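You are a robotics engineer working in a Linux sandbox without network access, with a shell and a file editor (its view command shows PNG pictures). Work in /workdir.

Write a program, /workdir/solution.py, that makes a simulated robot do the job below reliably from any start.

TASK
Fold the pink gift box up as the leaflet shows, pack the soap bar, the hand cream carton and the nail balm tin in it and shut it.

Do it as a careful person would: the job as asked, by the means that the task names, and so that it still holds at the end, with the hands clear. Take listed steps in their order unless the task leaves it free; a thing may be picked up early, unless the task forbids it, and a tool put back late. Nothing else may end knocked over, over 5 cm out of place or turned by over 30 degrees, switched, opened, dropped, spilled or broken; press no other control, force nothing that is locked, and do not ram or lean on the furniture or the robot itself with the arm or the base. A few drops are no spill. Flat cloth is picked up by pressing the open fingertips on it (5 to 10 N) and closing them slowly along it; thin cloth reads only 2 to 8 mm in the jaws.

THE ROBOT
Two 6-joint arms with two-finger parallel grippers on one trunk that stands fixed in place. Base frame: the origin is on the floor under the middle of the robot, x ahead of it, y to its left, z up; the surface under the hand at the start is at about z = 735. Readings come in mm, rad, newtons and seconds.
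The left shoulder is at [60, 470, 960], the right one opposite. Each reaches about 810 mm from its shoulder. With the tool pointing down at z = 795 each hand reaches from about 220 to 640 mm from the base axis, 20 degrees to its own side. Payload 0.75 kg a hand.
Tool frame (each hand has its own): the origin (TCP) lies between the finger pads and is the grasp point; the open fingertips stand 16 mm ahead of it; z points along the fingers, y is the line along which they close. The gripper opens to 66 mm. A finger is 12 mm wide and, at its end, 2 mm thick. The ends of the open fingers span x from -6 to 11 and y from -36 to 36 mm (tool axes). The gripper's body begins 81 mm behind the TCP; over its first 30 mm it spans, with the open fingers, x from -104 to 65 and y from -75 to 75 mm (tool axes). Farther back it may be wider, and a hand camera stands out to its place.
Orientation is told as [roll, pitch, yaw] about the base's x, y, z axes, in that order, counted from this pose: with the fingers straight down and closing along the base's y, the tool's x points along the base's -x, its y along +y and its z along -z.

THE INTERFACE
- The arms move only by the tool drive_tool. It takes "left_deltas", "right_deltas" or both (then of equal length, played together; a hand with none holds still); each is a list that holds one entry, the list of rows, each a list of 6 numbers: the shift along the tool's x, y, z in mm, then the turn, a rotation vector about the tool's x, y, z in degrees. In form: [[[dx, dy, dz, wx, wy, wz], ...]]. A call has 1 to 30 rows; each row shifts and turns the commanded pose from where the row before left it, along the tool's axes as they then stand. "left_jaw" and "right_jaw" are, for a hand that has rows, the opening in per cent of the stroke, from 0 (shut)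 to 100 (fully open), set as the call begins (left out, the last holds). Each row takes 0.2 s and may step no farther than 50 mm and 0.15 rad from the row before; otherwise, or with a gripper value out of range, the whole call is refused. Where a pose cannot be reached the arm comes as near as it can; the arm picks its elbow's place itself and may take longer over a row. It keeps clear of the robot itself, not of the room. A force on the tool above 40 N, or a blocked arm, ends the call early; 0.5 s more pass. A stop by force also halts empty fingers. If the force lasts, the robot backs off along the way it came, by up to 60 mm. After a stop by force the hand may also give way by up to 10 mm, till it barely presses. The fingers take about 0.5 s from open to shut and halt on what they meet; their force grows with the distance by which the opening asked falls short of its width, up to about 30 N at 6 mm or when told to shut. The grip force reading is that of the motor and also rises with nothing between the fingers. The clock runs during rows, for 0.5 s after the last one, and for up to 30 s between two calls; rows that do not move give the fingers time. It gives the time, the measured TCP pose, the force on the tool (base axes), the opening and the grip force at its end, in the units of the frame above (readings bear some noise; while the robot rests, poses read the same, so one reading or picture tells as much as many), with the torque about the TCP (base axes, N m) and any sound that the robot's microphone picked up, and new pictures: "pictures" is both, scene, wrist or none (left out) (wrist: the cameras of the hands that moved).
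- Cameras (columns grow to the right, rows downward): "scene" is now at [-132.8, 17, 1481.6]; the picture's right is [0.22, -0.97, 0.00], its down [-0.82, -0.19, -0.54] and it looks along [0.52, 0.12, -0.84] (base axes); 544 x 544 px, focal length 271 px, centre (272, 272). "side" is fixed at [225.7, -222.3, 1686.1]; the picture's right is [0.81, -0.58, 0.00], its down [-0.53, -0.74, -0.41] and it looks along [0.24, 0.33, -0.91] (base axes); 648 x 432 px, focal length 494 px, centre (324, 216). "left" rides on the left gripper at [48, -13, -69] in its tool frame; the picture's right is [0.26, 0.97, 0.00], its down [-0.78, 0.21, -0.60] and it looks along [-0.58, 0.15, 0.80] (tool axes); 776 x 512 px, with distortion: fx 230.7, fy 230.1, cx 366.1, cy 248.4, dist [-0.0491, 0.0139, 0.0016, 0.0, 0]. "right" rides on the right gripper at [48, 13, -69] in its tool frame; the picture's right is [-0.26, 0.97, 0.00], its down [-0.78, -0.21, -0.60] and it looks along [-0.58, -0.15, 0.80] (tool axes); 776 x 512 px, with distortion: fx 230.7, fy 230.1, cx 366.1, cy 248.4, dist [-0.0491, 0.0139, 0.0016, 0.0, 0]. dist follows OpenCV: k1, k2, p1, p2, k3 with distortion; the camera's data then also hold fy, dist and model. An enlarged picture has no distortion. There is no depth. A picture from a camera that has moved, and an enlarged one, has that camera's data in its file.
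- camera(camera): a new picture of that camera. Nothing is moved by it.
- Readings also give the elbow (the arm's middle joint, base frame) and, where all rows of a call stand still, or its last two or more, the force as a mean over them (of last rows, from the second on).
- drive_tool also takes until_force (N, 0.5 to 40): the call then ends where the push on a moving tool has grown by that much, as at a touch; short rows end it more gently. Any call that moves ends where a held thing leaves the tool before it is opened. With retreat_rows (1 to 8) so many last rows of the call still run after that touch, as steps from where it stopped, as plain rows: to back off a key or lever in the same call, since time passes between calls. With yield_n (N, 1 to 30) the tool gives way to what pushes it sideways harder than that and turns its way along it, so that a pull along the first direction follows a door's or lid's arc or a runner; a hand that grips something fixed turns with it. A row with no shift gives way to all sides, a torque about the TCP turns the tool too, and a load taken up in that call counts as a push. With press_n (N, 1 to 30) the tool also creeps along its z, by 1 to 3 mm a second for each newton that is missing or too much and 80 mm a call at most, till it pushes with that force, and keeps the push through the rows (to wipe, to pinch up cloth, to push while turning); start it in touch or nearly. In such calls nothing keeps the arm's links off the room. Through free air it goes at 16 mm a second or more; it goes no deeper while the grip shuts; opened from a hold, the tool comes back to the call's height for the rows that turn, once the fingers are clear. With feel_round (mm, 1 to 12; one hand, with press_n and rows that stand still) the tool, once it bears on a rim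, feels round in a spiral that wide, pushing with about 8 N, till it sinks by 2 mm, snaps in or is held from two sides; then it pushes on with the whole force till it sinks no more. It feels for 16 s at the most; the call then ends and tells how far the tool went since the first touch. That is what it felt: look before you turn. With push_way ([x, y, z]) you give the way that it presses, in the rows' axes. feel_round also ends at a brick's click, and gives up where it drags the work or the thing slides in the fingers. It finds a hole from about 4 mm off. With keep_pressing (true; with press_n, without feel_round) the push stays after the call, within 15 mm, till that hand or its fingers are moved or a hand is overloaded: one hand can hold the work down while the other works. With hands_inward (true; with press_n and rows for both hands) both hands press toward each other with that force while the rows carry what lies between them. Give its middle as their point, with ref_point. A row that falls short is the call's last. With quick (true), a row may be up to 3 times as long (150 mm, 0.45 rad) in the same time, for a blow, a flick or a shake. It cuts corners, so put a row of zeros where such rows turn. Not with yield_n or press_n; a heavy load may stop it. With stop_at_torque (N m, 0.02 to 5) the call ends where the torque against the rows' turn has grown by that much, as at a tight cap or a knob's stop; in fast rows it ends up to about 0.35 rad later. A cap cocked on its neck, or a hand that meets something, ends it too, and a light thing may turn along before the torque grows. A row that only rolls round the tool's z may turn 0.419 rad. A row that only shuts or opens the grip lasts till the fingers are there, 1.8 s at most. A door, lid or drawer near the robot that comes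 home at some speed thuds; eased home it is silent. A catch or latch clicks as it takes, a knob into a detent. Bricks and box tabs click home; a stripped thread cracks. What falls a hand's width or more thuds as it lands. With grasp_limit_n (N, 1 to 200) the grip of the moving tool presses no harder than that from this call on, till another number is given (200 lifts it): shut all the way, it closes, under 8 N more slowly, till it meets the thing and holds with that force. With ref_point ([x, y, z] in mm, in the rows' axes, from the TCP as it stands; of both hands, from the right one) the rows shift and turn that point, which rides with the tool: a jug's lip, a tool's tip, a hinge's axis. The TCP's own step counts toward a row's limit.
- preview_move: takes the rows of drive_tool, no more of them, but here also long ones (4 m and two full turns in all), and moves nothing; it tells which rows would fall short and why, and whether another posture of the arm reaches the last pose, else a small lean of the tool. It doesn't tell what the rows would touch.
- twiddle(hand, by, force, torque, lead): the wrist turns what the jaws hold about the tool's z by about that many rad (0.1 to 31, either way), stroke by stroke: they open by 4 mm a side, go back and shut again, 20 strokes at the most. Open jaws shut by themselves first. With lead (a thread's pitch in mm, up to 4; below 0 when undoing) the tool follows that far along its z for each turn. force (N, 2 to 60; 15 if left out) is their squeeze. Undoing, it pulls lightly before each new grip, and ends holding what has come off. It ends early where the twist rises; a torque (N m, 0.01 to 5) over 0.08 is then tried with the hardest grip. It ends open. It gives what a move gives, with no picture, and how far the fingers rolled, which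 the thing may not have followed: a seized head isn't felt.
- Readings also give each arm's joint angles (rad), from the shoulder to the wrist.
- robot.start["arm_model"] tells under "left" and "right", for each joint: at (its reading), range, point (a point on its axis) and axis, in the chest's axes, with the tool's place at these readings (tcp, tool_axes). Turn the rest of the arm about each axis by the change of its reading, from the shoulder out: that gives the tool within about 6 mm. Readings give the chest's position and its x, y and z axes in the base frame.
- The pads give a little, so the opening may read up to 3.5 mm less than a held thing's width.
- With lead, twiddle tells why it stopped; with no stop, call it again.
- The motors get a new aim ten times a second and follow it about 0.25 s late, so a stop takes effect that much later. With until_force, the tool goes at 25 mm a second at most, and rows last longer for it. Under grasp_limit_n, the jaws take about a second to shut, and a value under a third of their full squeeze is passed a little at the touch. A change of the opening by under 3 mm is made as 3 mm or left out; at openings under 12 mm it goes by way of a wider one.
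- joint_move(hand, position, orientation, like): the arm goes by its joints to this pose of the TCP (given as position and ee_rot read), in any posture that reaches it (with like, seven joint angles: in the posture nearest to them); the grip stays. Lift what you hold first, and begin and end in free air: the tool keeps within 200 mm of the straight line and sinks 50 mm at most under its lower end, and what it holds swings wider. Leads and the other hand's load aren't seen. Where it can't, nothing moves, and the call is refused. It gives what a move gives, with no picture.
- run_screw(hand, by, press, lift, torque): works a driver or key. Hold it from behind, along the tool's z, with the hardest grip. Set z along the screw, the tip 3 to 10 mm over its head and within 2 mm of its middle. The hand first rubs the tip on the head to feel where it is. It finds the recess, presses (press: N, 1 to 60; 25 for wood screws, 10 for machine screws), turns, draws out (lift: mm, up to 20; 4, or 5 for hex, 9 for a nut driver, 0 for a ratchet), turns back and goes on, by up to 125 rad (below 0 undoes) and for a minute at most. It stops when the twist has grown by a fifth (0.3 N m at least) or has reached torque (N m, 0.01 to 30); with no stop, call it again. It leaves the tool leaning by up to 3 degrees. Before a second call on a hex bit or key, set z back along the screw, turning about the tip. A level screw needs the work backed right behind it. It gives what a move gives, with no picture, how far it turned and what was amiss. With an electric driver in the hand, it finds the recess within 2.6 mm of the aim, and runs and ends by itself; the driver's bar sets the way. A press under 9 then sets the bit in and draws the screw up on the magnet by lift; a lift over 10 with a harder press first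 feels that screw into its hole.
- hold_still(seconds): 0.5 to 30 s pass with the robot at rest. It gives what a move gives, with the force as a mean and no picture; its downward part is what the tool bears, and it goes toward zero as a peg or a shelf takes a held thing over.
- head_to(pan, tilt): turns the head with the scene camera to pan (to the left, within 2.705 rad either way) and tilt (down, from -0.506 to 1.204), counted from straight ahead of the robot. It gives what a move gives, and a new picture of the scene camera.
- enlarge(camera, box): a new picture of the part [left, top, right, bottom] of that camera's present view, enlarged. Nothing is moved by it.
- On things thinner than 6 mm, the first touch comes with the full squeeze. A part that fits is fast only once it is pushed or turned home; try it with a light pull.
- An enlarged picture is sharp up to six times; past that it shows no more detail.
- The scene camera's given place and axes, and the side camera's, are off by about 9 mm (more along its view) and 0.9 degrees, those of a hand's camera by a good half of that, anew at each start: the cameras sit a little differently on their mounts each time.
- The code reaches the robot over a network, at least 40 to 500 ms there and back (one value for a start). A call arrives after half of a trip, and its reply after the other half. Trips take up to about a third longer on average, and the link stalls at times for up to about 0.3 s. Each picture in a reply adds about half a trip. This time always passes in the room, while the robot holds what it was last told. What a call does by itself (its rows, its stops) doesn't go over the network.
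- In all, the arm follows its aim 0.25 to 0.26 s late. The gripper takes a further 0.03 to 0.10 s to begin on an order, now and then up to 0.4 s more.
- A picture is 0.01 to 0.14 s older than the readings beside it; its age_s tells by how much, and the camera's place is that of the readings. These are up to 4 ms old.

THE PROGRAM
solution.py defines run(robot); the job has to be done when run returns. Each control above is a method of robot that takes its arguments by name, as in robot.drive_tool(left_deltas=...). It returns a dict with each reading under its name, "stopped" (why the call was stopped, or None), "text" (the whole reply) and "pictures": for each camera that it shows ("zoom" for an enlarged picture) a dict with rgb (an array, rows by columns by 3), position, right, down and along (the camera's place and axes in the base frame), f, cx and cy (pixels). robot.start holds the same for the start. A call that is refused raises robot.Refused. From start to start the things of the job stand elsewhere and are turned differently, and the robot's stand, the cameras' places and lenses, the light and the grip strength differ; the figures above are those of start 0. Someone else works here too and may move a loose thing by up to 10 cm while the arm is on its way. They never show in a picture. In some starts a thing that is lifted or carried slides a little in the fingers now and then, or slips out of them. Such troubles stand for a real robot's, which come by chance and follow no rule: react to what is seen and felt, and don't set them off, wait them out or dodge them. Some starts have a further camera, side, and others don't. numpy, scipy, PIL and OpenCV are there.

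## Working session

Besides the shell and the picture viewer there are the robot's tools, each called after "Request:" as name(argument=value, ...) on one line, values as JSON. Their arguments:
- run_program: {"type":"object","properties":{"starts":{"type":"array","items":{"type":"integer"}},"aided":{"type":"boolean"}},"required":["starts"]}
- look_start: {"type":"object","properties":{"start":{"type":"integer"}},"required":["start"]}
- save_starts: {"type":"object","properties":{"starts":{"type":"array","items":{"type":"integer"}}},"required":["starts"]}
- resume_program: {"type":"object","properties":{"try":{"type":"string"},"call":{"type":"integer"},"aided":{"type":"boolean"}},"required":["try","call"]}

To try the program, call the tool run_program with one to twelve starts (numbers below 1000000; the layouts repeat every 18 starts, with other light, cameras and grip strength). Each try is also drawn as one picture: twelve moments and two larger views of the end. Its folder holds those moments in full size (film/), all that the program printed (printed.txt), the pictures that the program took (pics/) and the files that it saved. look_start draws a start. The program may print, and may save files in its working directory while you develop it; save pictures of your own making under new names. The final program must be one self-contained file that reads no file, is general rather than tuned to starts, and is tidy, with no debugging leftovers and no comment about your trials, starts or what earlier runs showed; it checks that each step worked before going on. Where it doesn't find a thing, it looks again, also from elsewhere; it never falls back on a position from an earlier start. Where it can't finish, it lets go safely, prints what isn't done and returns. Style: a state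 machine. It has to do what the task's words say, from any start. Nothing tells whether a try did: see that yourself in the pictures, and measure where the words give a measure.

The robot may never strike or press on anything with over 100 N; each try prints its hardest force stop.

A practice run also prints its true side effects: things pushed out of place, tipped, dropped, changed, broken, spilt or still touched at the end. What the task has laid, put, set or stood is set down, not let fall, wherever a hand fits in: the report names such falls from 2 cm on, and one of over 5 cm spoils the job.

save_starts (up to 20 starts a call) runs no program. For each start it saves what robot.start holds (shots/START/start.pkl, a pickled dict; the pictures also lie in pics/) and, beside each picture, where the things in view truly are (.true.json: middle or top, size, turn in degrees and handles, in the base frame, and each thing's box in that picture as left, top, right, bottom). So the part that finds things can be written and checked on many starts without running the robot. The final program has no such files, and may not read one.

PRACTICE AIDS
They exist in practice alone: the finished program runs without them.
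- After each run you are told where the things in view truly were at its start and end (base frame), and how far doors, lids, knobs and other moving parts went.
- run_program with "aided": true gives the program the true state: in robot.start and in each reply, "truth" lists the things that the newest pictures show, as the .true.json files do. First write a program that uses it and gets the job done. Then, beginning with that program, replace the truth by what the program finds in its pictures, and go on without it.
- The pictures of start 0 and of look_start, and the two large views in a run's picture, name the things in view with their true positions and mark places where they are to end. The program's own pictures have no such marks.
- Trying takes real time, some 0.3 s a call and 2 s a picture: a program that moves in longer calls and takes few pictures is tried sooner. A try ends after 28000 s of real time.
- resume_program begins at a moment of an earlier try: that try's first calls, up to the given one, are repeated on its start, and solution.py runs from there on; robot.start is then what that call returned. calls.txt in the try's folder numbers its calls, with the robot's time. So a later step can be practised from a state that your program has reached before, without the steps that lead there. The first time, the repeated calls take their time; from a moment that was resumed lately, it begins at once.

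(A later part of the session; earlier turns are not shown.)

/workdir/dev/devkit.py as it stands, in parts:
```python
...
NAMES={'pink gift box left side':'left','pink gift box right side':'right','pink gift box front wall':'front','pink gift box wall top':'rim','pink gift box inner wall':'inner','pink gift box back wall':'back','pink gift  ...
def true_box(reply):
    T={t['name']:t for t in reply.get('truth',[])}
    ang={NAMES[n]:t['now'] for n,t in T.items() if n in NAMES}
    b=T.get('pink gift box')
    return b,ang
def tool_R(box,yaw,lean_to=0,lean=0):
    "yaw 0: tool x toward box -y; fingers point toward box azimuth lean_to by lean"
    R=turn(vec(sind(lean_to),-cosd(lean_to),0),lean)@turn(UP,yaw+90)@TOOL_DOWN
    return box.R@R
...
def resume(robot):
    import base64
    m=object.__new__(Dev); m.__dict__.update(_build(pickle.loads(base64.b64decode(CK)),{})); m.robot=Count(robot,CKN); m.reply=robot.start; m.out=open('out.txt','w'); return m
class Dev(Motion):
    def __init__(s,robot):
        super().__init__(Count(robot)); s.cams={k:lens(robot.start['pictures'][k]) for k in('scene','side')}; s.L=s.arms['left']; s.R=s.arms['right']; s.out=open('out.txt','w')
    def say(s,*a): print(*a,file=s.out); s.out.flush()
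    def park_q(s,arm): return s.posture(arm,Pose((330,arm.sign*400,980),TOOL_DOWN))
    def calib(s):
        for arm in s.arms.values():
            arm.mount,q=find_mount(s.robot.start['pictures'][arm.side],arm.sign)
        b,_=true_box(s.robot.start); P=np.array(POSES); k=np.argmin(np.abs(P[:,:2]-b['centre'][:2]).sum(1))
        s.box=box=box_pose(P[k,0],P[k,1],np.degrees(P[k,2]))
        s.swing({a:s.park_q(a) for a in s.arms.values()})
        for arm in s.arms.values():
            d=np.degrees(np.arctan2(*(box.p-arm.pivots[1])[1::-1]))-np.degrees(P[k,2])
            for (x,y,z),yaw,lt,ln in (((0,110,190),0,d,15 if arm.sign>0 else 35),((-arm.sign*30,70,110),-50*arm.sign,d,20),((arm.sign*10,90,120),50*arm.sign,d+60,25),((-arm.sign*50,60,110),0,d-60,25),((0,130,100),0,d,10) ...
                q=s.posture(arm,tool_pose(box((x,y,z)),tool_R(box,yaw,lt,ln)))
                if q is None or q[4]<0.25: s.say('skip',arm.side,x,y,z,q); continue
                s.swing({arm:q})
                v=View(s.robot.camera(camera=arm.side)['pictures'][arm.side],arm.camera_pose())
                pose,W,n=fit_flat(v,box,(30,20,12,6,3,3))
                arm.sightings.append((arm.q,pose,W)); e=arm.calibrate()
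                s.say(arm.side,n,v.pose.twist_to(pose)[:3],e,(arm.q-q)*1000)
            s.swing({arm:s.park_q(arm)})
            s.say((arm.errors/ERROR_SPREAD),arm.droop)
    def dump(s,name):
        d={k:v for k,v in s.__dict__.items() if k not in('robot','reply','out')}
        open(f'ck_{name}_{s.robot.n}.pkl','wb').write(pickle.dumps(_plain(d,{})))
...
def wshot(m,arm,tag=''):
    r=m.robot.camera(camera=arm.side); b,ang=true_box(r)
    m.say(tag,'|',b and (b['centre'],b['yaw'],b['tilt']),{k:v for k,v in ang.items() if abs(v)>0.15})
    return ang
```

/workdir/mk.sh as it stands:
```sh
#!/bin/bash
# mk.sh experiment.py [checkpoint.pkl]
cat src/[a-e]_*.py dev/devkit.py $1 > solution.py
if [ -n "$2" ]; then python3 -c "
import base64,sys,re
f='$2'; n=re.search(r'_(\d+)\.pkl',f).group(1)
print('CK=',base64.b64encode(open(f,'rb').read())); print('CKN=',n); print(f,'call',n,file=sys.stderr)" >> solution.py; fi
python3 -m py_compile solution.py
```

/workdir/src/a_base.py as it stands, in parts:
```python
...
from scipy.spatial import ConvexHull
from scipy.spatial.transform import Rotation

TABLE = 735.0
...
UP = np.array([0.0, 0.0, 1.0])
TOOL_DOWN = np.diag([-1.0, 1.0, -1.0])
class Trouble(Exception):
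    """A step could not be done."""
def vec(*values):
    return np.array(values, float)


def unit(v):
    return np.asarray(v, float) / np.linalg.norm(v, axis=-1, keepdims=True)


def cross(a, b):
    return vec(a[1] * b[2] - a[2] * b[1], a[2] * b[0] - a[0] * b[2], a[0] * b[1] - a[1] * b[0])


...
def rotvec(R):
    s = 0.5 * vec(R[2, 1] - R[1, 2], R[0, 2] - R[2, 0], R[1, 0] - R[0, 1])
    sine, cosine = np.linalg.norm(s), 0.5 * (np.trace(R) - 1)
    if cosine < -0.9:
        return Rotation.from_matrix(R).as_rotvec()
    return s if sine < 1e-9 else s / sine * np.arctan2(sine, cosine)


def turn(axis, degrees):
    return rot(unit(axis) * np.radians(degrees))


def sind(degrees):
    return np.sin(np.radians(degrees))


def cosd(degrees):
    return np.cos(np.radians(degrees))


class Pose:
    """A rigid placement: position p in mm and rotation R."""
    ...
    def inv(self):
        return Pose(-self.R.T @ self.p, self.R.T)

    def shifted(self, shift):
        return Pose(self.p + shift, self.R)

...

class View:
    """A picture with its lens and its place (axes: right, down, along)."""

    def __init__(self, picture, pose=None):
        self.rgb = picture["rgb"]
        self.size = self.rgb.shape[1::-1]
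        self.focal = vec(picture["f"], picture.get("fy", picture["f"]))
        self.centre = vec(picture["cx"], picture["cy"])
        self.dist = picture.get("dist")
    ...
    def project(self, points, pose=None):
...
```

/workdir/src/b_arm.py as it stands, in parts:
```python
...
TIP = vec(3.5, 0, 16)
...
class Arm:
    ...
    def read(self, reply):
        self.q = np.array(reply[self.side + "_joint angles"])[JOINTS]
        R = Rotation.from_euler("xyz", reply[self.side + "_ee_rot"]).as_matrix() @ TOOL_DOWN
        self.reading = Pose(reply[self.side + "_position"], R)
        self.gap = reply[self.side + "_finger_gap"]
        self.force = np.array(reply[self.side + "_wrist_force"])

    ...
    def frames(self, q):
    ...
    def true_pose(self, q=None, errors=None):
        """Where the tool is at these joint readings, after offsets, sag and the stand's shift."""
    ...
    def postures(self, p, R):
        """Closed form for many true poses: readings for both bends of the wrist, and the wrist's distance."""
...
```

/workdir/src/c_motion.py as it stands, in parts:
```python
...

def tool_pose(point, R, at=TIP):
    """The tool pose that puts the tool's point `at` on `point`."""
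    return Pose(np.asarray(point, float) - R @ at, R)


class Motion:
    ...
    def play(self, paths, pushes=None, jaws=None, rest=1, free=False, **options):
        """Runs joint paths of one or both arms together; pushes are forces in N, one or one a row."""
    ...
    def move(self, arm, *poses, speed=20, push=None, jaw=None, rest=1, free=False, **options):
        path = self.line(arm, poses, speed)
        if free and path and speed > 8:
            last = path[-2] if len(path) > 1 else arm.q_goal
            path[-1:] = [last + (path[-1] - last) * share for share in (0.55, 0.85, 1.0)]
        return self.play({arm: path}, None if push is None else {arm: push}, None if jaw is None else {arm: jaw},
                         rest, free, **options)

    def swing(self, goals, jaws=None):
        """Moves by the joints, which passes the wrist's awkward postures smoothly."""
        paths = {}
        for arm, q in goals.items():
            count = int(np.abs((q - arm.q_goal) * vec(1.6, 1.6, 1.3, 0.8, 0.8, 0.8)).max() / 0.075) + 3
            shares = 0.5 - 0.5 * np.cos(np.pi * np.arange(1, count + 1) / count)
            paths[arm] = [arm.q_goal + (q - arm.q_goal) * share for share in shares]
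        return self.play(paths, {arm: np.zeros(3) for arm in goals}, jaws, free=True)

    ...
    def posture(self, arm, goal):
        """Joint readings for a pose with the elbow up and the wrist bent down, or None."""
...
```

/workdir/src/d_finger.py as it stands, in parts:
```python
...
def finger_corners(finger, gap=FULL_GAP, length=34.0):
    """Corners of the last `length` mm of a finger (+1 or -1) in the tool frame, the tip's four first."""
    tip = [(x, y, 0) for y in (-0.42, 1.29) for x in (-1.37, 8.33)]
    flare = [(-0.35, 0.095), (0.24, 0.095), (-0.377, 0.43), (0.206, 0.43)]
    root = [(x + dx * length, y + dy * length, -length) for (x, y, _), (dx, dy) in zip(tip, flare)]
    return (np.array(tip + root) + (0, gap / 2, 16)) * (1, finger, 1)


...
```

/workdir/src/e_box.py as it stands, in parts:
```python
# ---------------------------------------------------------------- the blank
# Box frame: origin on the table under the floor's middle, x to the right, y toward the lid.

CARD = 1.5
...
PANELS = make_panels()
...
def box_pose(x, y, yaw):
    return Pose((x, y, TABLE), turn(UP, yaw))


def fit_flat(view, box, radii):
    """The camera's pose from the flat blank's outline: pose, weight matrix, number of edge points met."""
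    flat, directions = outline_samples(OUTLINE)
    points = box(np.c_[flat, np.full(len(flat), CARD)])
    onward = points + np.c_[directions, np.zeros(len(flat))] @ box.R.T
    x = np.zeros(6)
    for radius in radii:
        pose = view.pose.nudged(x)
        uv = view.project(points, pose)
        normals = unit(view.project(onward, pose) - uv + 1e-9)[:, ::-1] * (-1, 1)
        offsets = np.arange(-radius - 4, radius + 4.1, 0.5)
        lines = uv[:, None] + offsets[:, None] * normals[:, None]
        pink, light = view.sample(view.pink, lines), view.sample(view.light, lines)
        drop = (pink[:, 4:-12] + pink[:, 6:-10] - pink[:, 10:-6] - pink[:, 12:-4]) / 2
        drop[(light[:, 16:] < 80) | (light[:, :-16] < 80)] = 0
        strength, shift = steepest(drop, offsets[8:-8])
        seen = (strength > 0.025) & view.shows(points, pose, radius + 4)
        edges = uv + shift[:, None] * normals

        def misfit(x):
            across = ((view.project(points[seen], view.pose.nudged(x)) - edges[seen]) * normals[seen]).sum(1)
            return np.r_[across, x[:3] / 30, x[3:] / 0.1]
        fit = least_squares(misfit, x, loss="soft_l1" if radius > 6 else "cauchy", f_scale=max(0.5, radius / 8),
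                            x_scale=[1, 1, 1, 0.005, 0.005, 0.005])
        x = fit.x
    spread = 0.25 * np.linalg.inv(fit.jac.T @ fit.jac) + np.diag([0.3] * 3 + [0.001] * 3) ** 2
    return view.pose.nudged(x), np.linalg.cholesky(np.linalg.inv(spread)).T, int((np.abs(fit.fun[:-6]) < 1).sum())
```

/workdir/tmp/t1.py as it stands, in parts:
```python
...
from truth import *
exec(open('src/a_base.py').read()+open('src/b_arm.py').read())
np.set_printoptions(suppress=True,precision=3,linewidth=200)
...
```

View /workdir/tmp/a.png

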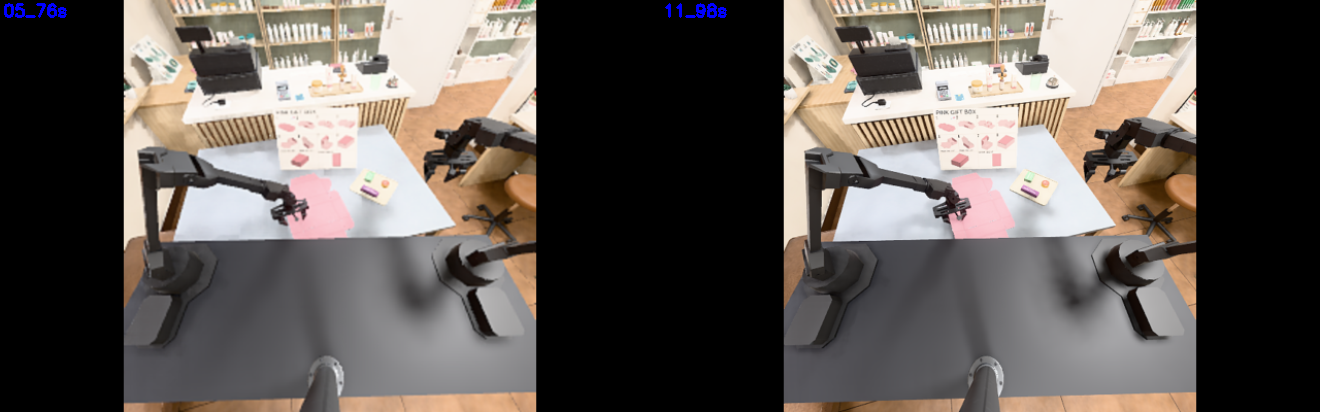

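```bash
cd /workdir && python3 - <<'EOF'
s=open('src/e_box.py').read()
s=s.replace('''def fit_flat(view''','''def panel_points(outline):
    """Points on a panel: close together along its rim, wider apart inside."""
    outline = np.array(outline, float)
    rim = [a + (b - a) * share for a, b in zip(outline, np.roll(outline, -1, 0))
           for share in np.arange(0, 1, 4 / max(4, np.linalg.norm(b - a)))]
    (x0, y0), (x1, y1) = outline.min(0), outline.max(0)
    inside = [(x, y) for x in np.arange(x0 + 5, x1, 9) for y in np.arange(y0 + 5, y1, 9)
              if cv2.pointPolygonTest(outline.astype(np.float32), (x, y), True) > 2]
    return np.c_[rim + inside, np.zeros(len(rim + inside))]


PANEL_POINTS = {name: panel_points(panel[3]) for name, panel in PANELS.items()}


class Carton:
    """The box: its place and the angle of each crease, from 0 (flat) to 90 degrees (folded)."""

    def __init__(self, pose, angles=None):
        self.pose = pose
        self.angles = dict(angles or dict.fromkeys(PANELS, 0.0))

    def bent(self, changes):
        return Carton(self.pose, {**self.angles, **changes})

    def frame(self, name):
        """Takes a panel's points of the flat blank to where they are now."""
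        parent, point, axis, _ = PANELS[name]
        if parent is None:
            return self.pose @ Pose(UP * CARD / 2)
        return self.frame(parent) @ pivot(vec(*point, 0), vec(*axis, 0), self.angles[name])

    def swing(self, name, degrees):
        """The motion of a panel whose crease turns by so much."""
        parent, point, axis, _ = PANELS[name]
        frame = self.frame(parent)
        return pivot(frame(vec(*point, 0)), frame.R @ vec(*axis, 0), degrees)

    def points(self, names=PANELS):
        return np.vstack([self.frame(name)(PANEL_POINTS[name]) for name in names] + [np.empty((0, 3))])


def fit_flat(view''')
open('src/e_box.py','w').write(s)
s=open('src/a_base.py').read()
s=s.replace('''class View:''','''def pivot(point, axis, degrees):
    """The turn about an axis through a point."""
    R = turn(axis, degrees)
    return Pose(point - R @ point, R)


class View:''')
open('src/a_base.py','w').write(s)
EOF
cat > src/f_plan.py <<'EOF'


# ---------------------------------------------------------------- clearance and the choice of postures

class Solid:
    """A convex body."""

    def __init__(self, corners):
        self.corners = np.array(corners, float)
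        self.planes = np.unique(ConvexHull(self.corners).equations.round(5), axis=0)

    def distance(self, points):
        return (points @ self.planes[:, :3].T + self.planes[:, 3]).max(-1).min(initial=FAR)

    def edge_points(self, step):
        on = np.abs(self.corners @ self.planes[:, :3].T + self.planes[:, 3]) < 0.02
        return np.vstack([np.linspace(a, b, 2 + int(np.linalg.norm(b - a) / step))
                          for i, a in enumerate(self.corners) for j, b in enumerate(self.corners[:i])
                          if (on[i] & on[j]).sum() > 1])


def block(xs, ys, zs):
    return Solid([(x, y, z) for x in xs for y in ys for z in zs])


FAR = 60.0
FINGER = Solid(np.vstack([finger_corners(1, 0, 65), finger_corners(1, 0, 65)[4:] - (0, 0, 32)]))
BODY = [block((-32, 32), (-76, 76), (-125, -80)), block((-38, 38), (-38, 38), (-235, -80)),
        block((25, 66), (-30, 30), (-105, -62)), block((-118, -30), (-33, 33), (-142, -88))]
BODY_POINTS = np.vstack([part.edge_points(16) for part in BODY])
FINGER_POINTS = FINGER.edge_points(10)
PLATFORM = block((-400, 183), (-620, 620), (TABLE - 50, 836))
FOREARM = 42.0


def hand_points(gap):
    finger = FINGER_POINTS + (0, gap / 2, 0)
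    return np.vstack([finger, finger * (1, -1, 1), BODY_POINTS])


def hand_distance(pose, gap, points, fingers=True):
    """How far points are from the hand's body and, if asked, from its fingers."""
    local = (points - pose.p) @ pose.R
    local[:, 1] = np.abs(local[:, 1])
    local = local[(np.abs(local - (-25, 0, -110)) < (125, 105, 155)).all(1)]
    distance = min(part.distance(local) for part in BODY)
    return min(distance, FINGER.distance(local - (0, gap / 2, 0))) if fingers else distance


class Stage:
    """A moment of a planned move: the box as it is then, the jaws' gap and the panels that the fingers may touch."""

    def __init__(self, carton, gap, touch=()):
        self.gap = gap
        self.shunned = carton.points([name for name in PANELS if name not in touch])
        self.touched = carton.points(touch)


class Plan:
    """One way to do a move: an arm with one pose for each stage."""

    def __init__(self, arm, poses, cost=0.0, **details):
        self.arm, self.poses, self.cost = arm, poses, cost
        self.path = None
        self.__dict__.update(details)


class Planner(Motion):
    """Picks postures that reach well and keep clear, and travels between them."""

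    def __init__(self, robot):
        super().__init__(robot)
        self.carton = None
        self.fixtures = [PLATFORM]

    def other(self, arm):
        return self.arms["right" if arm.side == "left" else "left"]

    def forearm(self, arm, q):
        pivots = arm.frames(q)[1]
        return np.linspace(pivots[4], pivots[2], 7)

    def clearance(self, arm, q, pose, stage, other=None):
        """The least spare room in mm; the fingers may come closer to the box and the table than the rest."""
        points, forearm = pose(hand_points(stage.gap)), self.forearm(arm, q)
        body = points[-len(BODY_POINTS):]
        room = [body[:, 2].min() - TABLE - 6, min(fixture.distance(points) for fixture in self.fixtures) - 6,
                min(fixture.distance(forearm) for fixture in self.fixtures) - FOREARM + 10,
                hand_distance(pose, stage.gap, stage.shunned) * 2 - 2,
                hand_distance(pose, stage.gap, np.vstack([stage.shunned, stage.touched]), False) - 4,
                cdist(forearm, stage.shunned[::6]).min(initial=2 * FAR) - FOREARM]
        if other is not None:
            hand, links = other
            room += [hand_distance(pose, stage.gap, hand) - 18, cdist(forearm, hand).min() - FOREARM - 18,
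                     cdist(points, links).min() - FOREARM - 18, cdist(forearm, links).min() - 2 * FOREARM - 18]
        return min(room)

    def bulk(self, arm, q=None):
        q = arm.q if q is None else q
        return arm.true_pose(q)(hand_points(arm.gap)), self.forearm(arm, q)

    def rank(self, plans):
        """Gives each plan its joint path and adds the cost of stretching and of a straight wrist; best first."""
        ranked = []
        for arm in self.arms.values():
            own = [plan for plan in plans if plan.arm is arm]
            if not own:
                continue
            q, span = arm.postures(np.array([[pose.p for pose in plan.poses] for plan in own]),
                                   np.array([[pose.R for pose in plan.poses] for plan in own]))
            q = np.unwrap(q, axis=2)
            spare = np.minimum(q - arm.limits[:, 0], arm.limits[:, 1] - q).min((2, 3))
            bend = np.abs(q[..., 4]).min(2)
            twist = np.abs(np.diff(q[..., 3], axis=2)).sum(2)
            cost = (np.maximum(0, span.max(1) - 540) / 25) ** 2 + (np.maximum(0, 0.65 - bend) / 0.2) ** 2 \
                + 0.6 * twist + 0.25 * np.abs(q[..., 3]).max(2) ** 2 + 0.5 * (q[..., 0, 4] < 0) + np.maximum(0, 0.4 - spare) * 4
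            cost[(spare < 0.1) | (bend < 0.22) | (span.max(1) > 594)] = np.inf
            for plan, paths, costs in zip(own, q.swapaxes(0, 1), cost.T):
                if np.isfinite(costs.min()):
                    plan.path, plan.cost = paths[costs.argmin()], plan.cost + costs.min()
                    ranked.append(plan)
        return sorted(ranked, key=lambda plan: plan.cost)

    def choose(self, plans, stages, what, beside=False):
        """The best plan that keeps clear; with `beside` the other hand stays where it is."""
        best = None
        others = {arm: self.bulk(self.other(arm)) if beside else None for arm in self.arms.values()}
        for plan in self.rank(plans):
            if best and plan.cost >= best.cost:
                break
            plan.room = FAR
            for q, pose, stage in zip(plan.path, plan.poses, stages):
                plan.room = min(plan.room, self.clearance(plan.arm, q, pose, stage, others[plan.arm]))
                if plan.room < 0:
                    break
            plan.cost += (max(0, 14 - plan.room) / 7) ** 2
            if plan.room >= 0 and (not best or plan.cost < best.cost):
                best = plan
        if best is None:
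            raise Trouble(f"no hand can get at {what}")
        return best

    def travel(self, arm, q, gap=None, load=0.0):
        """Goes to a posture by the joints, as high as it takes; `load` is how far a held thing stands out."""
        stage, other = Stage(self.carton, max(arm.gap, gap or 0)), self.bulk(self.other(arm))

        def room(q):
            pose = arm.true_pose(q)
            tip = pose(TIP)
            spare = min(self.clearance(arm, q, pose, stage, other), tip[2] - TABLE - 8)
            if load:
                spare = min(spare, cdist([tip], stage.shunned).min() - load, min(f.distance(tip[None]) for f in self.fixtures) - load)
            return spare

        def raised(q, height):
            return q - vec(0, height / max(300, np.linalg.norm(arm.frames(q)[0].p - arm.pivots[1])), 0, 0, 0, 0)
        start, best = arm.q_goal, (-np.inf, None)
        wanted = min(25, room(start) - 1, room(q) - 1)
        for first, last in ((0, 0), (40, 40), (0, 90), (90, 0), (90, 90), (160, 60), (60, 160), (160, 160), (250, 250)):
            corners = [start, raised(start, first), raised(q, last), q]
            path = np.vstack([np.linspace(a, b, 2 + int(np.abs((b - a) * JOINT_PACE).max() / 0.08))[1:]
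                              for a, b in zip(corners, corners[1:]) if (a != b).any()] + [q])
            best = max(best, (min(map(room, path)), path), key=lambda way: way[0])
            if best[0] >= wanted:
                break
        if best[0] < min(wanted, 0) - 3:
            raise Trouble(f"the {arm.side} hand finds no free way")
        return self.glide(arm, best[1], gap)

    def glide(self, arm, path, gap=None):
        """Follows a joint path, starting and ending gently."""
        path = np.vstack([arm.q_goal, path])
        way = np.r_[0, np.cumsum(np.abs(np.diff(path, axis=0) * JOINT_PACE).max(1) + 1e-9)]
        count = int(way[-1] / 0.085) + 3
        marks = way[-1] * (0.5 - 0.5 * np.cos(np.pi * np.arange(1, count + 1) / count))
        rows = np.stack([np.interp(marks, way, joint) for joint in path.T], 1)
        return self.play({arm: rows}, {arm: np.zeros(3)}, None if gap is None else {arm: gap}, free=True)

    def park(self, arm):
        """Takes a hand out of the way and out of the pictures."""
        q = self.posture(arm, Pose((330, arm.sign * 420, 1000), TOOL_DOWN))
        q[5] = np.clip(arm.q_goal[5], -1.5, 1.5)
        if np.abs(q - arm.q_goal)[:3].max() > 0.1:
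            self.travel(arm, q)
EOF
python3 - <<'EOF'
import re
p='/workdir/src/'
s=open(p+'a_base.py').read().replace("from scipy.spatial.transform","from scipy.spatial.distance import cdist\nfrom scipy.spatial.transform"); open(p+'a_base.py','w').write(s)
s=open(p+'c_motion.py').read().replace("vec(1.6, 1.6, 1.3, 0.8, 0.8, 0.8)","JOINT_PACE").replace("def tool_pose","JOINT_PACE = vec(1.6, 1.6, 1.3, 0.8, 0.8, 0.8)\n\n\ndef tool_pose"); open(p+'c_motion.py','w').write(s)
s=open('/workdir/dev/devkit.py').read().replace("class Dev(Motion)","class Dev(Planner)")
s=s.replace("m.out=open('out.txt','w'); return m","m.out=open('out.txt','w'); m.fixtures=[PLATFORM]; m.carton=getattr(m,'carton',None) or Carton(m.box); return m")
s=s.replace("s.box=box=box_pose(P[k,0],P[k,1],np.degrees(P[k,2]))","s.box=box=box_pose(P[k,0],P[k,1],np.degrees(P[k,2])); s.carton=Carton(box)")
s+='''
def truth_carton(reply,old):
    T={t['name']:t for t in reply.get('truth',[])}
    b,ang=true_box(reply)
    c=Carton(old.pose,{**old.angles,**ang}); obs=[]
    for n,t in T.items():
        if n in NAMES:
            k=NAMES[n]; o=np.array(PANELS[k][3]); mid=(o.min(0)+o.max(0))/2
            if k in('front','back','lid','left','right') or 'ear' in k:
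                obs.append((c.pose.inv()(c.frame(k)(vec(*mid,0))),vec(*t['centre'])))
    if len(obs)<2: return c
    A,B=np.array(obs).swapaxes(0,1)
    y0=np.degrees(np.arctan2(old.pose.R[1,0],old.pose.R[0,0]))
    f=least_squares(lambda x:(box_pose(*x)(A)-B)[:,:2].ravel(),[old.pose.p[0],old.pose.p[1],y0])
    c.pose=box_pose(*f.x); return c
def look(m,tag='',cam='scene',w=230,at=(0,30,40)):
    m.box=m.carton.pose
    c=m.cams[cam]; u=c.project(m.box(at)); k=c.focal[0]/np.linalg.norm(m.box(at)-c.pose.p); h=w*k*c.size[1]/c.size[0]; w=w*k
    u=np.clip(u,[w+1,h+1],np.array(c.size)-[w+1,h+1])
    r=m.robot.enlarge(camera=cam,box=[int(u[0]-w),int(u[1]-h),int(u[0]+w),int(u[1]+h)])
    new=truth_carton(r,m.carton); d=m.carton.pose.inv()@new.pose; b,_=true_box(r)
    m.say(tag,'| moved',d.p[:2],np.degrees(rotvec(d.R))[2].round(1),'tilt',b and b['tilt'],{k:v for k,v in new.angles.items() if abs(v)>0.5})
    m.carton=new; m.box=new.pose
    return r
'''
open('/workdir/dev/devkit.py','w').write(s)
s=open('/workdir/mk.sh').read().replace('[a-e]','[a-z]'); open('/workdir/mk.sh','w').write(s)
EOF
cat > dev/prim.py <<'EOF'

def axes_of(z,y):
    z=unit(z); y=unit(y-z*(y@z)); return np.c_[cross(y,z),y,z]
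def report(m,p,tag): m.say(tag,p.arm.side,{k:v for k,v in p.__dict__.items() if k not in('arm','poses','path') and np.isscalar(v)},'q',p.path[0],p.path[-1])
def raise_wall(m,name):
    s=-1 if name=='left' else 1
    def pose(y,pitch,flip,roll,gap,a=5.5,z=CARD):
        R=turn((0,-s,0),roll)@turn((1,0,0),pitch)@axes_of(-UP,vec(flip*s,0,0))
        # the lowest corner of the inner finger
        down=R.T@-UP
        at=vec(3.5+4.85*np.sign(down[0])*(abs(pitch)>3),-flip*(gap/2-0.4),16)
        return m.carton.pose@tool_pose((s*(86-a),y,z),R,at)
    ROLL=28
    plans=[Plan(arm,[pose(y,pitch,flip,-2,66,9,25),pose(y,pitch,flip,-2,66,9),pose(y,pitch,flip,ROLL/2,56),pose(y,pitch,flip,ROLL,54),pose(y,pitch,flip,0,2,1),pose(y,pitch,flip,25,2,1),pose(y,pitch,flip,0,14,1,70)],(pitch/20)**2+(y/40)**2,y=y,pitch=pitch,flip=flip)
        for arm in m.arms.values() for y in(-30,0,30) for pitch in range(-36,37,12) for flip in(1,-1)]
    touch=('floor',name,name+' front ear',name+' back ear')
    stages=[Stage(m.carton.bent({name:a}),g,touch) for a,g in((0,66),(0,66),(18,56),(33,54),(90,2),(112,2),(90,14))]
    p=m.choose(plans,stages,name); report(m,p,name); arm=p.arm
    P=lambda *a,**k:pose(p.y,p.pitch,p.flip,*a,**k)
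    def log(t): m.say(t,m.carton.pose.inv()(arm.true_pose()(vec(3.5,-p.flip*arm.gap/2,16))),m.carton.pose.R.T@arm.force,arm.gap,m.reply[arm.side+'_gripper_force'])
    m.park(m.other(arm))
    m.travel(arm,p.path[0],66)
    m.move(arm,P(-2,66,9,10),free=True); log('a')
    m.move(arm,P(-2,66,9,CARD+.5),speed=2); log('b')
    m.move(arm,push=np.linspace(arm.push,(0,0,-7),3),rest=1); log('press')
    m.move(arm,P(-2,58),jaw=57,rest=3); log('closed')
    m.move(arm,P(8,57),speed=5); log(8)
    m.move(arm,P(ROLL-3,55),speed=5,jaw=53); log(ROLL); wshot(m,arm,'rolled')
    gap=arm.gap
    for stage in range(4):
        m.move(arm,P(ROLL-3,66),jaw=66,rest=2)
        m.move(arm,P(-1,66),speed=12); log('back'); wshot(m,arm,'rest')
        for g in(54,48,42,36,28,20,10,0):
            m.move(arm,P(-1,g+1,a=min(5.5,1+g/6)),jaw=g,rest=2); log(g)
            if arm.gap>g+1.2 and g>5: break
        wshot(m,arm,'shut')
        if arm.gap<10: break
        g=arm.gap
        m.move(arm,P(ROLL/2,g-2),speed=6,jaw=g-5); log('half')
        m.move(arm,P(ROLL,g-5),speed=6,jaw=arm.gap-5); log('full'); wshot(m,arm,'rolled')
    m.move(arm,P(25,2,1),speed=6); log('over'); wshot(m,arm,'over')
    m.move(arm,P(3,2,1),speed=8,push=(0,0,0))
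    m.move(arm,jaw=14,rest=2)
    m.move(arm,P(0,14,1,70),speed=15)
    look(m,'done')
EOF
cat > dev/e13.py <<'EOF'
def run(robot):
    m=resume(robot)
    raise_wall(m,'left'); m.dump('left')
    raise_wall(m,'right'); m.dump('right')
EOF
sed -i 's#dev/devkit.py \$1#dev/devkit.py dev/prim.py $1#' mk.sh; ./mk.sh dev/e13.py runs/009_start5/ck_cal_23.pkl
```

```text
runs/009_start5/ck_cal_23.pkl call 23
```

Request:
resume_program(try="009_start5", call=23, aided=true)

```text
start 5: the program ran to its end; ended at 222 s after 109 calls; force stops 1, the hardest at 40 N; side effects: none; picture: runs/015_start5/film.png
truly, at the start (base frame, mm): pink gift box middle [344.0, 34.0, 736.0], turned -71.0 degrees; soap bar middle [568.0, -235.0, 749.0], turned 152.0 degrees; pink gift box inside top [345.0, 34.0, 737.0], turned -71.0 degrees; hand cream carton middle [470.0, -223.0, 749.0], turned -126.0 degrees; nail balm tin middle [517.0, -309.0, 748.0], turned 146.0 degrees; gift goods tray middle [513.0, -252.0, 739.0], turned 146.0 degrees; pink gift box back wall middle [425.0, 62.0, 736.0], turned to -0.0 degrees (shut 90.0, open 0.0); pink gift box front wall middle [263.0, 6.0, 736.0], turned to -0.0 degrees (shut 90.0, open 0.0); pink gift box left side middle [307.0, 140.0, 736.0], turned to -0.0 degrees (shut 90.0, open 0.0); pink gift box wall top middle [236.0, -4.0, 736.0], turned to -0.0 degrees (shut 90.0, open 0.0); pink gift box left back ear middle [387.0, 167.0, 736.0], turned to 0.0 degrees (shut 90.0, open 0.0); pink gift box right side middle [380.0, -72.0, 736.0], turned to -0.0 degrees (shut 90.0, open 0.0); pink gift box left front ear middle [225.0, 111.0, 736.0], turned to -0.0 degrees (shut 90.0, open 0.0); pink gift box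 right back ear middle [460.0, -44.0, 736.0], turned to 0.0 degrees (shut 90.0, open 0.0); pink gift box inner wall middle [209.0, -13.0, 736.0], turned to -0.0 degrees (shut 90.0, open 0.0); pink gift box right front ear middle [298.0, -100.0, 736.0], turned to -0.0 degrees (shut 90.0, open 0.0)
truly, at the end (base frame, mm): pink gift box middle [340.0, 48.0, 736.0], turned -73.0 degrees; soap bar middle [568.0, -235.0, 749.0], turned 152.0 degrees; pink gift box inside top [341.0, 48.0, 737.0], turned -73.0 degrees; hand cream carton middle [470.0, -223.0, 749.0], turned -126.0 degrees; nail balm tin middle [517.0, -309.0, 748.0], turned 146.0 degrees; pink gift box right side middle [371.0, -57.0, 747.0], turned to 25.9 degrees (shut 90.0, open 0.0); pink gift box right front ear middle [288.0, -82.0, 747.0], turned to -0.0 degrees (shut 90.0, open 0.0); pink gift box right back ear middle [453.0, -32.0, 747.0], turned to -0.2 degrees (shut 90.0, open 0.0); pink gift box front wall middle [257.0, 23.0, 736.0], turned to 0.4 degrees (shut 90.0, open 0.0); pink gift box back wall middle [422.0, 73.0, 736.0], turned to -0.2 degrees (shut 90.0, open 0.0); pink gift box wall top middle [230.0, 15.0, 736.0], turned to 0.2 degrees (shut 90.0, open 0.0); pink gift box right lid wing middle [533.0, 0.0, 736.0], turned to 0.0 degrees (shut 90.0, open 0.0); pink gift box inner wall middle [204.0, 6.0, 737.0], turned to 0.2 degrees (shut 90.0, open 0.0); pink gift box lid middle [500.0, 96.0, 736.0], turned to 0.1 degrees (shut 90.0, open 0.0); gift goods tray middle [513.0, -252.0, 739.0], turned 146.0 degrees; pink gift box left side middle [307.0, 155.0, 740.0], turned to 8.5 degrees (shut 90.0, open 0.0)
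truly, parts that move: pink gift box back wall turns from 90 (shut) to 0 (open) degrees: -0 at the start, -0.2 to 0.6 on the way, -0.2 at the end; pink gift box front wall turns from 90 (shut) to 0 (open) degrees: -0 at the start, -0 to 0.4 on the way, 0.4 at the end; pink gift box left side turns from 90 (shut) to 0 (open) degrees: -0 at the start, -0 to 45.2 on the way, 8.5 at the end; pink gift box wall top turns from 90 (shut) to 0 (open) degrees: -0 at the start, -0 to 0.2 on the way, 0.2 at the end; pink gift box left back ear turns from 90 (shut) to 0 (open) degrees: 0 at the start, 0 to 0.2 on the way, 0.2 at the end; pink gift box right side turns from 90 (shut) to 0 (open) degrees: -0 at the start, -0 to 51.2 on the way, 25.9 at the end; pink gift box left front ear turns from 90 (shut) to 0 (open) degrees: -0 at the start, -0 to 0.1 on the way, -0 at the end; pink gift box right back ear turns from 90 (shut) to 0 (open) degrees: 0 at the start, -0.2 to 0.1 on the way, -0.2 at the end
HALT stopped in row 2 (left hand): the force on the tool passed its limit at 40 N (the readings are from after the stop); the commanded pose is now the measured one []
HALT stopped in row 4 (right hand): the held thing left the tool; the commanded pose is now the measured one []
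```

```bash
cd /workdir && cat $(ls -d runs/* | tail -1)/out.txt
```

```text
left left {'cost': np.float64(0.6565744395771103), 'y': 0, 'pitch': 0, 'flip': 1, 'room': np.float64(22.25)} q [0.9 0.5 1.9 0.1 0.8 1.2] [0.9 0.5 1.7 0.  1.  1.3]
a [-75.8  -0.2  11. ] [-0.3 -0.4  1.9] 66.0 0.1
b [-77.1  -0.9   2.9] [0.6 0.1 1.7] 66.0 0.1
press [-76.6  -1.2   3. ] [-0.8 -0.1 16.9] 66.0 0.1
closed [-81.1  -0.2   2.4] [-8.2 -2.8 16.4] 57.6 1.3
8 [-80.1  -0.2   2.6] [-6.3 -2.  14.6] 57.2 0.5
28 [-80.1  -0.4   2.9] [-6.5 -2.1 14.8] 55.6 5.3
rolled | ([344.0, 33.0, 736.0], -71.0, 0) {'left': 30.2}
back [-79.8   0.2   2.7] [3.2 0.9 2.7] 66.0 0.7
rest | ([344.0, 33.0, 736.0], -71.0, 0) {'left': 9.4}
54 [-82.5   0.1   1.8] [-7.2 -2.2 14.6] 54.4 0.6
48 [-80.7   1.4   3. ] [-7.5 -1.4 16.4] 50.4 4.9
shut | ([346.0, 29.0, 736.0], -72.0, 0) {'left': 10.0}
half [-80.1   1.5   3.2] [-5.4 -0.4 13.8] 50.0 9.0
full [-80.    2.1   3.2] [-8.1 -2.1 19. ] 49.6 8.1
rolled | ([346.0, 28.0, 736.0], -72.0, 0) {'left': 39.7}
back [-79.7   1.5   2.4] [4.5 1.4 3. ] 65.6 0.9
rest | ([347.0, 28.0, 736.0], -72.0, 0) {'left': 15.0}
54 [-83.6   2.    2.6] [-7.5 -1.4 14.6] 52.4 0.0
48 [-83.    2.    2.5] [-7.6 -2.6 14.1] 48.8 2.5
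42 [-80.7   2.5   3.2] [-8.  -0.8 17.9] 44.8 6.0
shut | ([349.0, 26.0, 736.0], -72.0, 0) {'left': 16.3}
half [-79.5   3.2   4.1] [-6.7 -2.3 17. ] 44.8 10.0
full [-78.3   3.3   4.8] [-7.5 -1.2 20.4] 44.8 10.1
rolled | ([349.0, 25.0, 736.0], -72.0, 0) {'left': 45.2}
back [-85.4   1.3   3.2] [4.1 1.3 2.5] 51.6 1.0
rest | ([348.0, 28.0, 736.0], -71.0, 0) {'left': 9.8, 'front': 0.2, 'left wing': 0.2}
54 [-82.    2.    2.6] [-6.  -0.6 10.7] 53.6 0.0
48 [-82.4   1.2   2.1] [-5.7 -0.9 10. ] 46.8 0.0
42 [-80.    2.5   2.8] [-5.6 -0.2  9. ] 44.8 5.7
shut | ([350.0, 23.0, 739.0], -71.0, 2) {'left': 1.7, 'front': 0.2, 'back': 0.4, 'left wing': 0.7}
half [-79.5   2.2   4.1] [-6.  -1.7 13. ] 43.2 5.4
full [-81.    2.2   3.3] [-3.9 -1.2  8.5] 37.2 0.0
rolled | ([350.0, 23.0, 738.0], -72.0, 2) {'left': 1.7, 'front': 0.2, 'back': 0.3, 'left wing': 0.8}
back [-79.8   0.4   2.6] [2.6 1.1 1.2] 66.0 0.1
rest | ([349.0, 20.0, 736.0], -72.0, 0) {'left': 1.7, 'front': 0.2, 'left wing': 0.9}
54 [-82.4   0.7   2.1] [-5.4 -2.2 10.1] 52.8 0.1
48 [-82.5   1.6   2.3] [-4.4 -1.8 10.4] 47.2 0.1
42 [-80.6   2.5   2.7] [-6.7 -0.7 10.9] 43.2 2.7
36 [-80.3   2.3   1.8] [-6.4 -2.  10.5] 40.0 7.5
shut | ([351.0, 17.0, 736.0], -72.0, 0) {'front': 0.2, 'left wing': 0.9}
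half [-79.3   3.    5.3] [-5.5 -1.1 13.4] 38.4 4.3
full [-81.1   2.4   3.7] [-2.2 -0.7  8.4] 32.4 0.1
rolled | ([350.0, 18.0, 738.0], -73.0, 1) {'left': 1.2, 'left back ear': 0.2, 'front': 0.2, 'left wing': 0.9}
over [-73.6   2.9   3. ] [-7.5 -1.8 20.4] 29.6 0.0
over | ([353.0, 11.0, 737.0], -72.0, 1) {'left': 0.7, 'left back ear': 0.2, 'front': 0.2, 'left wing': 0.9}
done | moved [18.  -1.3] -2.5 tilt 0 {'left': 7.9, 'left wing': 0.9}
right right {'cost': np.float64(1.7669641024755598), 'y': 0, 'pitch': 12, 'flip': 1, 'room': np.float64(18.57079212024331)} q [ 0.9  0.6  1.6 -0.2  0.6 -2.3] [ 1.   0.6  1.5 -0.2  0.8 -2.3]
a [78.5  4.5  8.7] [0.4 1.1 0.8] 66.0 0.1
b [76.1  4.8  2.9] [ 2.5 -2.   1. ] 66.0 0.1
press [76.5  5.3  3. ] [ 1.8 -2.1 10.8] 66.0 0.0
closed [81.4  6.7  2.9] [ 5.6 -5.5 13.7] 59.2 3.9
8 [81.1  5.8  2.3] [ 2.7 -1.5 10.9] 58.8 3.2
28 [82.1  7.2  3.3] [ 3.9 -3.6 14.6] 55.6 5.0
rolled | ([349.0, 15.0, 736.0], -73.0, 0) {'right': 30.4, 'left': 8.0}
back [82.6  5.   2.1] [-2.6  4.1  2.8] 65.6 0.1
rest | ([348.0, 16.0, 736.0], -73.0, 0) {'right': 9.4, 'left': 8.0}
54 [85.9  5.6  2.6] [ 5.3 -4.7 12.9] 54.4 1.4
48 [85.3  7.4  2.4] [ 5.6 -5.1 13. ] 51.2 5.6
shut | ([349.0, 18.0, 736.0], -73.0, 0) {'right': 9.6, 'left': 8.1}
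half [84.4  7.8  2.7] [ 4.2 -3.3 10.8] 50.0 7.7
full [83.9  7.9  3. ] [ 4.9 -4.5 15.7] 49.2 6.2
rolled | ([349.0, 19.0, 736.0], -73.0, 0) {'right': 39.5, 'left': 8.1}
back [82.8  5.1  2.6] [-1.9  3.3  2.9] 66.0 0.0
rest | ([346.0, 21.0, 736.0], -73.0, 0) {'right': 14.7, 'left': 8.2}
54 [84.4  4.9  2. ] [ 4.4 -5.7 13.7] 53.2 0.1
48 [85.   5.5  1.8] [ 5.2 -5.  14.5] 48.8 2.1
42 [85.4  7.9  2.8] [ 4.1 -3.3 12.9] 45.2 5.8
shut | ([347.0, 22.0, 736.0], -73.0, 0) {'right': 16.3, 'left': 8.2}
half [83.3  7.9  3.4] [ 3.6 -3.2 15.8] 45.2 10.0
full [82.5  9.   4.9] [ 4.8 -4.5 17.5] 45.2 10.0
rolled | ([347.0, 22.0, 736.0], -72.0, 0) {'right': 45.4, 'left': 8.2}
back [79.7  3.8  2.7] [-2.5  3.6  3.2] 66.0 0.1
rest | ([343.0, 22.0, 736.0], -73.0, 0) {'right': 18.4, 'left': 8.3}
54 [84.1  4.3  2.3] [ 4.4 -5.1 14.6] 53.2 0.1
48 [83.9  4.9  3. ] [ 4.  -5.8 14.2] 48.0 0.1
42 [83.7  6.7  3.4] [ 3.2 -2.8 11.1] 44.4 5.9
shut | ([345.0, 22.0, 736.0], -72.0, 0) {'right': 19.9, 'left': 8.3}
half [82.4  7.3  3.9] [ 4.3 -4.  14.5] 44.4 9.8
full [80.7  7.5  4.2] [ 6.5 -5.3 18.3] 44.4 9.9
rolled | ([345.0, 22.0, 736.0], -72.0, 0) {'right': 49.3, 'left': 8.3}
back [79.4  2.3  2.3] [-0.9  1.5  4.5] 66.0 0.0
rest | ([342.0, 22.0, 736.0], -72.0, 0) {'right': 21.3, 'left': 8.3}
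54 [84.2  3.5  2.2] [ 5.8 -5.7 13.9] 53.2 0.0
48 [82.7  4.9  2.6] [ 5.2 -3.8 13.1] 47.2 0.1
42 [83.   5.   2.2] [ 5.1 -4.  13.3] 46.0 11.7
shut | ([344.0, 20.0, 736.0], -72.0, 0) {'right': 21.3, 'left': 8.4}
half [82.1  6.   3.5] [ 3.7 -3.  13.1] 45.2 10.6
full [81.4  6.1  3.7] [ 5.4 -7.  16.7] 44.8 10.7
rolled | ([344.0, 20.0, 736.0], -71.0, 0) {'right': 51.2, 'left': 8.4}
over [72.4 12.9  3.9] [ 8.  -6.3 25.2] 43.6 8.0
over | ([348.0, 32.0, 736.0], -71.0, 0) {'right': 50.0, 'left': 8.5}
done | moved [-33.5   0.5] 0.2 tilt 0 {'left': 8.5, 'left wing': 0.9, 'right': 25.9}
```

```bash
cd /workdir && cat > dev/prim.py <<'EOF'

def axes_of(z,y):
    z=unit(z); y=unit(y-z*(y@z)); return np.c_[cross(y,z),y,z]
def report(m,p,tag): m.say(tag,p.arm.side,{k:round(float(v),1) for k,v in p.__dict__.items() if k not in('arm','poses','path') and np.isscalar(v)},'q',p.path[0],p.path[-1])
def grip(m,arm): return m.reply[arm.side+'_gripper_force']
def pointing(azimuth,lean): return vec(cosd(azimuth)*sind(lean),sind(azimuth)*sind(lean),-cosd(lean))
def start_wall(m,name):
    s=-1 if name=='left' else 1
    def pose(y,pitch,flip,roll,gap,a=5.5,z=CARD):
        R=turn((0,-s,0),roll)@turn((1,0,0),pitch)@axes_of(-UP,vec(flip*s,0,0))
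        down=R.T@-UP
        at=vec(3.5+4.85*np.sign(down[0])*(abs(pitch)>3),-flip*(gap/2-0.4),16)
        return m.carton.pose@tool_pose((s*(86-a),y,z),R,at)
    ROLL=30
    plans=[Plan(arm,[pose(y,pitch,flip,-2,66,9,25),pose(y,pitch,flip,-2,66,9),pose(y,pitch,flip,ROLL/2,56),pose(y,pitch,flip,ROLL,54)],(pitch/20)**2+(y/40)**2,y=y,pitch=pitch,flip=flip)
        for arm in m.arms.values() for y in(-30,0,30) for pitch in range(-36,37,12) for flip in(1,-1)]
    touch=('floor',name,name+' front ear',name+' back ear')
    stages=[Stage(m.carton.bent({name:a}),g,touch) for a,g in((0,66),(0,66),(18,56),(33,54))]
    p=m.choose(plans,stages,name); report(m,p,name); arm=p.arm
    P=lambda *a,**k:pose(p.y,p.pitch,p.flip,*a,**k)
    def log(t): m.say(t,m.carton.pose.inv()(arm.true_pose()(vec(3.5,-p.flip*arm.gap/2,16))),m.carton.pose.R.T@arm.force,arm.gap,grip(m,arm))
    m.park(m.other(arm))
    m.travel(arm,p.path[0],66)
    m.move(arm,P(-2,66,9,10),free=True)
    m.move(arm,P(-2,66,9,CARD+.5),speed=2)
    m.move(arm,push=np.linspace(arm.push,(0,0,-7),3),rest=1); log('press')
    m.move(arm,P(-2,58),jaw=57,rest=3); log('closed')
    m.move(arm,P(8,57),speed=5); log(8)
    m.move(arm,P(ROLL,55),speed=5,jaw=53); log(ROLL); wshot(m,arm,'rolled')
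    m.move(arm,P(ROLL,66),jaw=66,rest=1,push=(0,0,0))
    m.move(arm,P(ROLL,66,9,30))
    look(m,'started')
def pin(m,arm,spots,force=8,beside=False,cost=lambda az,lean:0):
    "closed fingers press on the floor"
    plans=[]
    for x,y in spots:
      for lean in(0,15,25,35):
        for az in range(0,360,30) if lean else(0,):
          for yaw in range(0,360,45):
            R=axes_of(pointing(az,lean),vec(cosd(yaw),sind(yaw),0))
            tips=np.vstack([finger_corners(1,0)[:4],finger_corners(-1,0)[:4]]); at=tips[(tips@R.T)[:,2].argmin()]
            g=m.carton.pose@tool_pose((x,y,CARD),R,at)
            plans.append(Plan(arm,[g.shifted(UP*25),g],(lean/30)**2+cost(az,lean),x=x,y=y,lean=lean,az=az,yaw=yaw))
    st=Stage(m.carton,0,('floor',))
    p=m.choose(plans,[st,st],'the floor',beside); report(m,p,'pin')
    m.travel(arm,p.path[0],0)
    g=p.poses[1]
    m.move(arm,g.shifted(UP*8),free=True); m.move(arm,g.shifted(UP*.5),speed=2)
    m.move(arm,push=np.linspace(arm.push,(0,0,-force),3),rest=1); m.say('pinned',arm.force)
def unpin(m,arm):
    m.move(arm,push=(0,0,0),rest=0); m.move(arm,arm.true_pose().shifted(UP*30))
EOF
cat > dev/e14.py <<'EOF'
def run(robot):
    m=resume(robot); L,R=m.L,m.R
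    start_wall(m,'left'); m.dump('left')
    m.park(L)
    pin(m,R,[(60,-20)],cost=lambda az,lean:-lean/10*cosd(az-160))
    look(m,'pinned'); box=m.carton.pose
    gap=30; lean=20; Q=tool_R(box,0,0,lean)
    z=Q[:,2]; face=vec(3.5,gap/2-0.4,16)
    def P(th,s,bias=0):
        edge=box((-86-(52.5-bias)*cosd(th),0,0.75+(52.5-bias)*sind(th)))
        return tool_pose(edge,Q,face+vec(0,0.095*s,-s))
    def T(th,r=40):
        return tool_pose(box((-86-r*cosd(th)-0.75*sind(th),0,0.75+r*sind(th)-0.75*cosd(th))),Q,face)
    th=m.carton.angles['left']; s=52.5*sind(th)-3.5
    m.travel(L,m.posture(L,P(th,s,-8).shifted(UP*25)),gap)
    m.move(L,P(th,s,-8).shifted(UP*6),free=True); m.move(L,P(th,s,-6),speed=3); m.move(L,P(th,s,3),speed=3)
    m.say(m.tip(L,face),box.R.T@L.force); wshot(m,L,'in')
    m.move(L,*[P(a,s,3) for a in(20,30,40,50)],speed=4); m.say(m.tip(L,face),box.R.T@L.force);wshot(m,L,'50')
    m.move(L,P(60,s+5,1),T(70),speed=4); wshot(m,L,'70')
    m.dump('w70')
    for top,low,hold in((70,35,0),(90,45,0),(90,45,8),(110,55,0),(130,65,0),(150,75,0)):
        m.move(L,*[T(a) for a in range(low+10,top+1,10)],T(top),speed=5); 
        if hold: m.robot.hold_still(seconds=hold)
        m.say(box.R.T@L.force); wshot(m,L,f'top {top} {hold}')
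        m.move(L,*[T(a,34) for a in range(top,low,-10)],T(low,34).shifted(box.R@vec(-8,0,0)),speed=5); wshot(m,L,'rest')
EOF
./mk.sh dev/e14.py runs/009_start5/ck_cal_23.pkl
```

```text
runs/009_start5/ck_cal_23.pkl call 23
```

Request:
resume_program(try="009_start5", call=23, aided=true)

```text
start 5: the program ran to its end; ended at 170 s after 51 calls; force stops 0; side effects: gift box is still touched; picture: runs/016_start5/film.png
truly, at the start (base frame, mm): pink gift box middle [344.0, 34.0, 736.0], turned -71.0 degrees; soap bar middle [568.0, -235.0, 749.0], turned 152.0 degrees; pink gift box inside top [345.0, 34.0, 737.0], turned -71.0 degrees; hand cream carton middle [470.0, -223.0, 749.0], turned -126.0 degrees; nail balm tin middle [517.0, -309.0, 748.0], turned 146.0 degrees; gift goods tray middle [513.0, -252.0, 739.0], turned 146.0 degrees; pink gift box back wall middle [425.0, 62.0, 736.0], turned to -0.0 degrees (shut 90.0, open 0.0); pink gift box front wall middle [263.0, 6.0, 736.0], turned to -0.0 degrees (shut 90.0, open 0.0); pink gift box left side middle [307.0, 140.0, 736.0], turned to -0.0 degrees (shut 90.0, open 0.0); pink gift box wall top middle [236.0, -4.0, 736.0], turned to -0.0 degrees (shut 90.0, open 0.0); pink gift box left back ear middle [387.0, 167.0, 736.0], turned to 0.0 degrees (shut 90.0, open 0.0); pink gift box right side middle [380.0, -72.0, 736.0], turned to -0.0 degrees (shut 90.0, open 0.0); pink gift box left front ear middle [225.0, 111.0, 736.0], turned to -0.0 degrees (shut 90.0, open 0.0); pink gift box right back ear middle [460.0, -44.0, 736.0], turned to 0.0 degrees (shut 90.0, open 0.0); pink gift box inner wall middle [209.0, -13.0, 736.0], turned to -0.0 degrees (shut 90.0,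 open 0.0); pink gift box right front ear middle [298.0, -100.0, 736.0], turned to -0.0 degrees (shut 90.0, open 0.0)
truly, at the end (base frame, mm): pink gift box middle [345.0, 33.0, 736.0], turned -71.0 degrees; soap bar middle [568.0, -235.0, 749.0], turned 152.0 degrees; pink gift box inside top [346.0, 33.0, 737.0], turned -71.0 degrees; hand cream carton middle [470.0, -223.0, 749.0], turned -126.0 degrees; nail balm tin middle [517.0, -309.0, 748.0], turned 146.0 degrees; pink gift box left side middle [316.0, 118.0, 762.0], turned to 80.1 degrees (shut 90.0, open 0.0); pink gift box right side middle [381.0, -74.0, 736.0], turned to 0.0 degrees (shut 90.0, open 0.0); pink gift box right front ear middle [299.0, -101.0, 736.0], turned to 0.0 degrees (shut 90.0, open 0.0); pink gift box left back ear middle [395.0, 149.0, 761.0], turned to -9.1 degrees (shut 90.0, open 0.0); pink gift box left front ear middle [233.0, 95.0, 761.0], turned to -9.1 degrees (shut 90.0, open 0.0); pink gift box front wall middle [264.0, 5.0, 736.0], turned to 0.0 degrees (shut 90.0, open 0.0); pink gift box right back ear middle [461.0, -46.0, 736.0], turned to 0.0 degrees (shut 90.0, open 0.0); pink gift box wall top middle [237.0, -4.0, 736.0], turned to -0.0 degrees (shut 90.0, open 0.0); pink gift box back wall middle [426.0, 60.0, 736.0], turned to 0.0 degrees (shut 90.0, open 0.0); pink gift box inner wall middle [211.0, -13.0, 736.0], turned to -0.0 degrees (shut 90.0, open 0.0); pink gift box left lid wing middle [475.0, 184.0, 736.0], turned to 0.0 degrees (shut 90.0, open 0.0)
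truly, parts that move: pink gift box back wall turns from 90 (shut) to 0 (open) degrees: -0 at the start, -0 to -0 on the way, 0 at the end; pink gift box front wall turns from 90 (shut) to 0 (open) degrees: -0 at the start, -0 to 0.1 on the way, 0 at the end; pink gift box left side turns from 90 (shut) to 0 (open) degrees: -0 at the start, -0 to 148.1 on the way, 80.1 at the end; pink gift box wall top turns from 90 (shut) to 0 (open) degrees: -0 at the start, -0 to -0 on the way, -0 at the end; pink gift box left back ear turns from 90 (shut) to 0 (open) degrees: 0 at the start, -21.7 to 0 on the way, -9.1 at the end; pink gift box right side turns from 90 (shut) to 0 (open) degrees: -0 at the start, -0 to -0 on the way, 0 at the end; pink gift box left front ear turns from 90 (shut) to 0 (open) degrees: -0 at the start, -21.7 to -0 on the way, -9.1 at the end; pink gift box right back ear turns from 90 (shut) to 0 (open) degrees: 0 at the start, 0 to 0 on the way, 0 at the end
```

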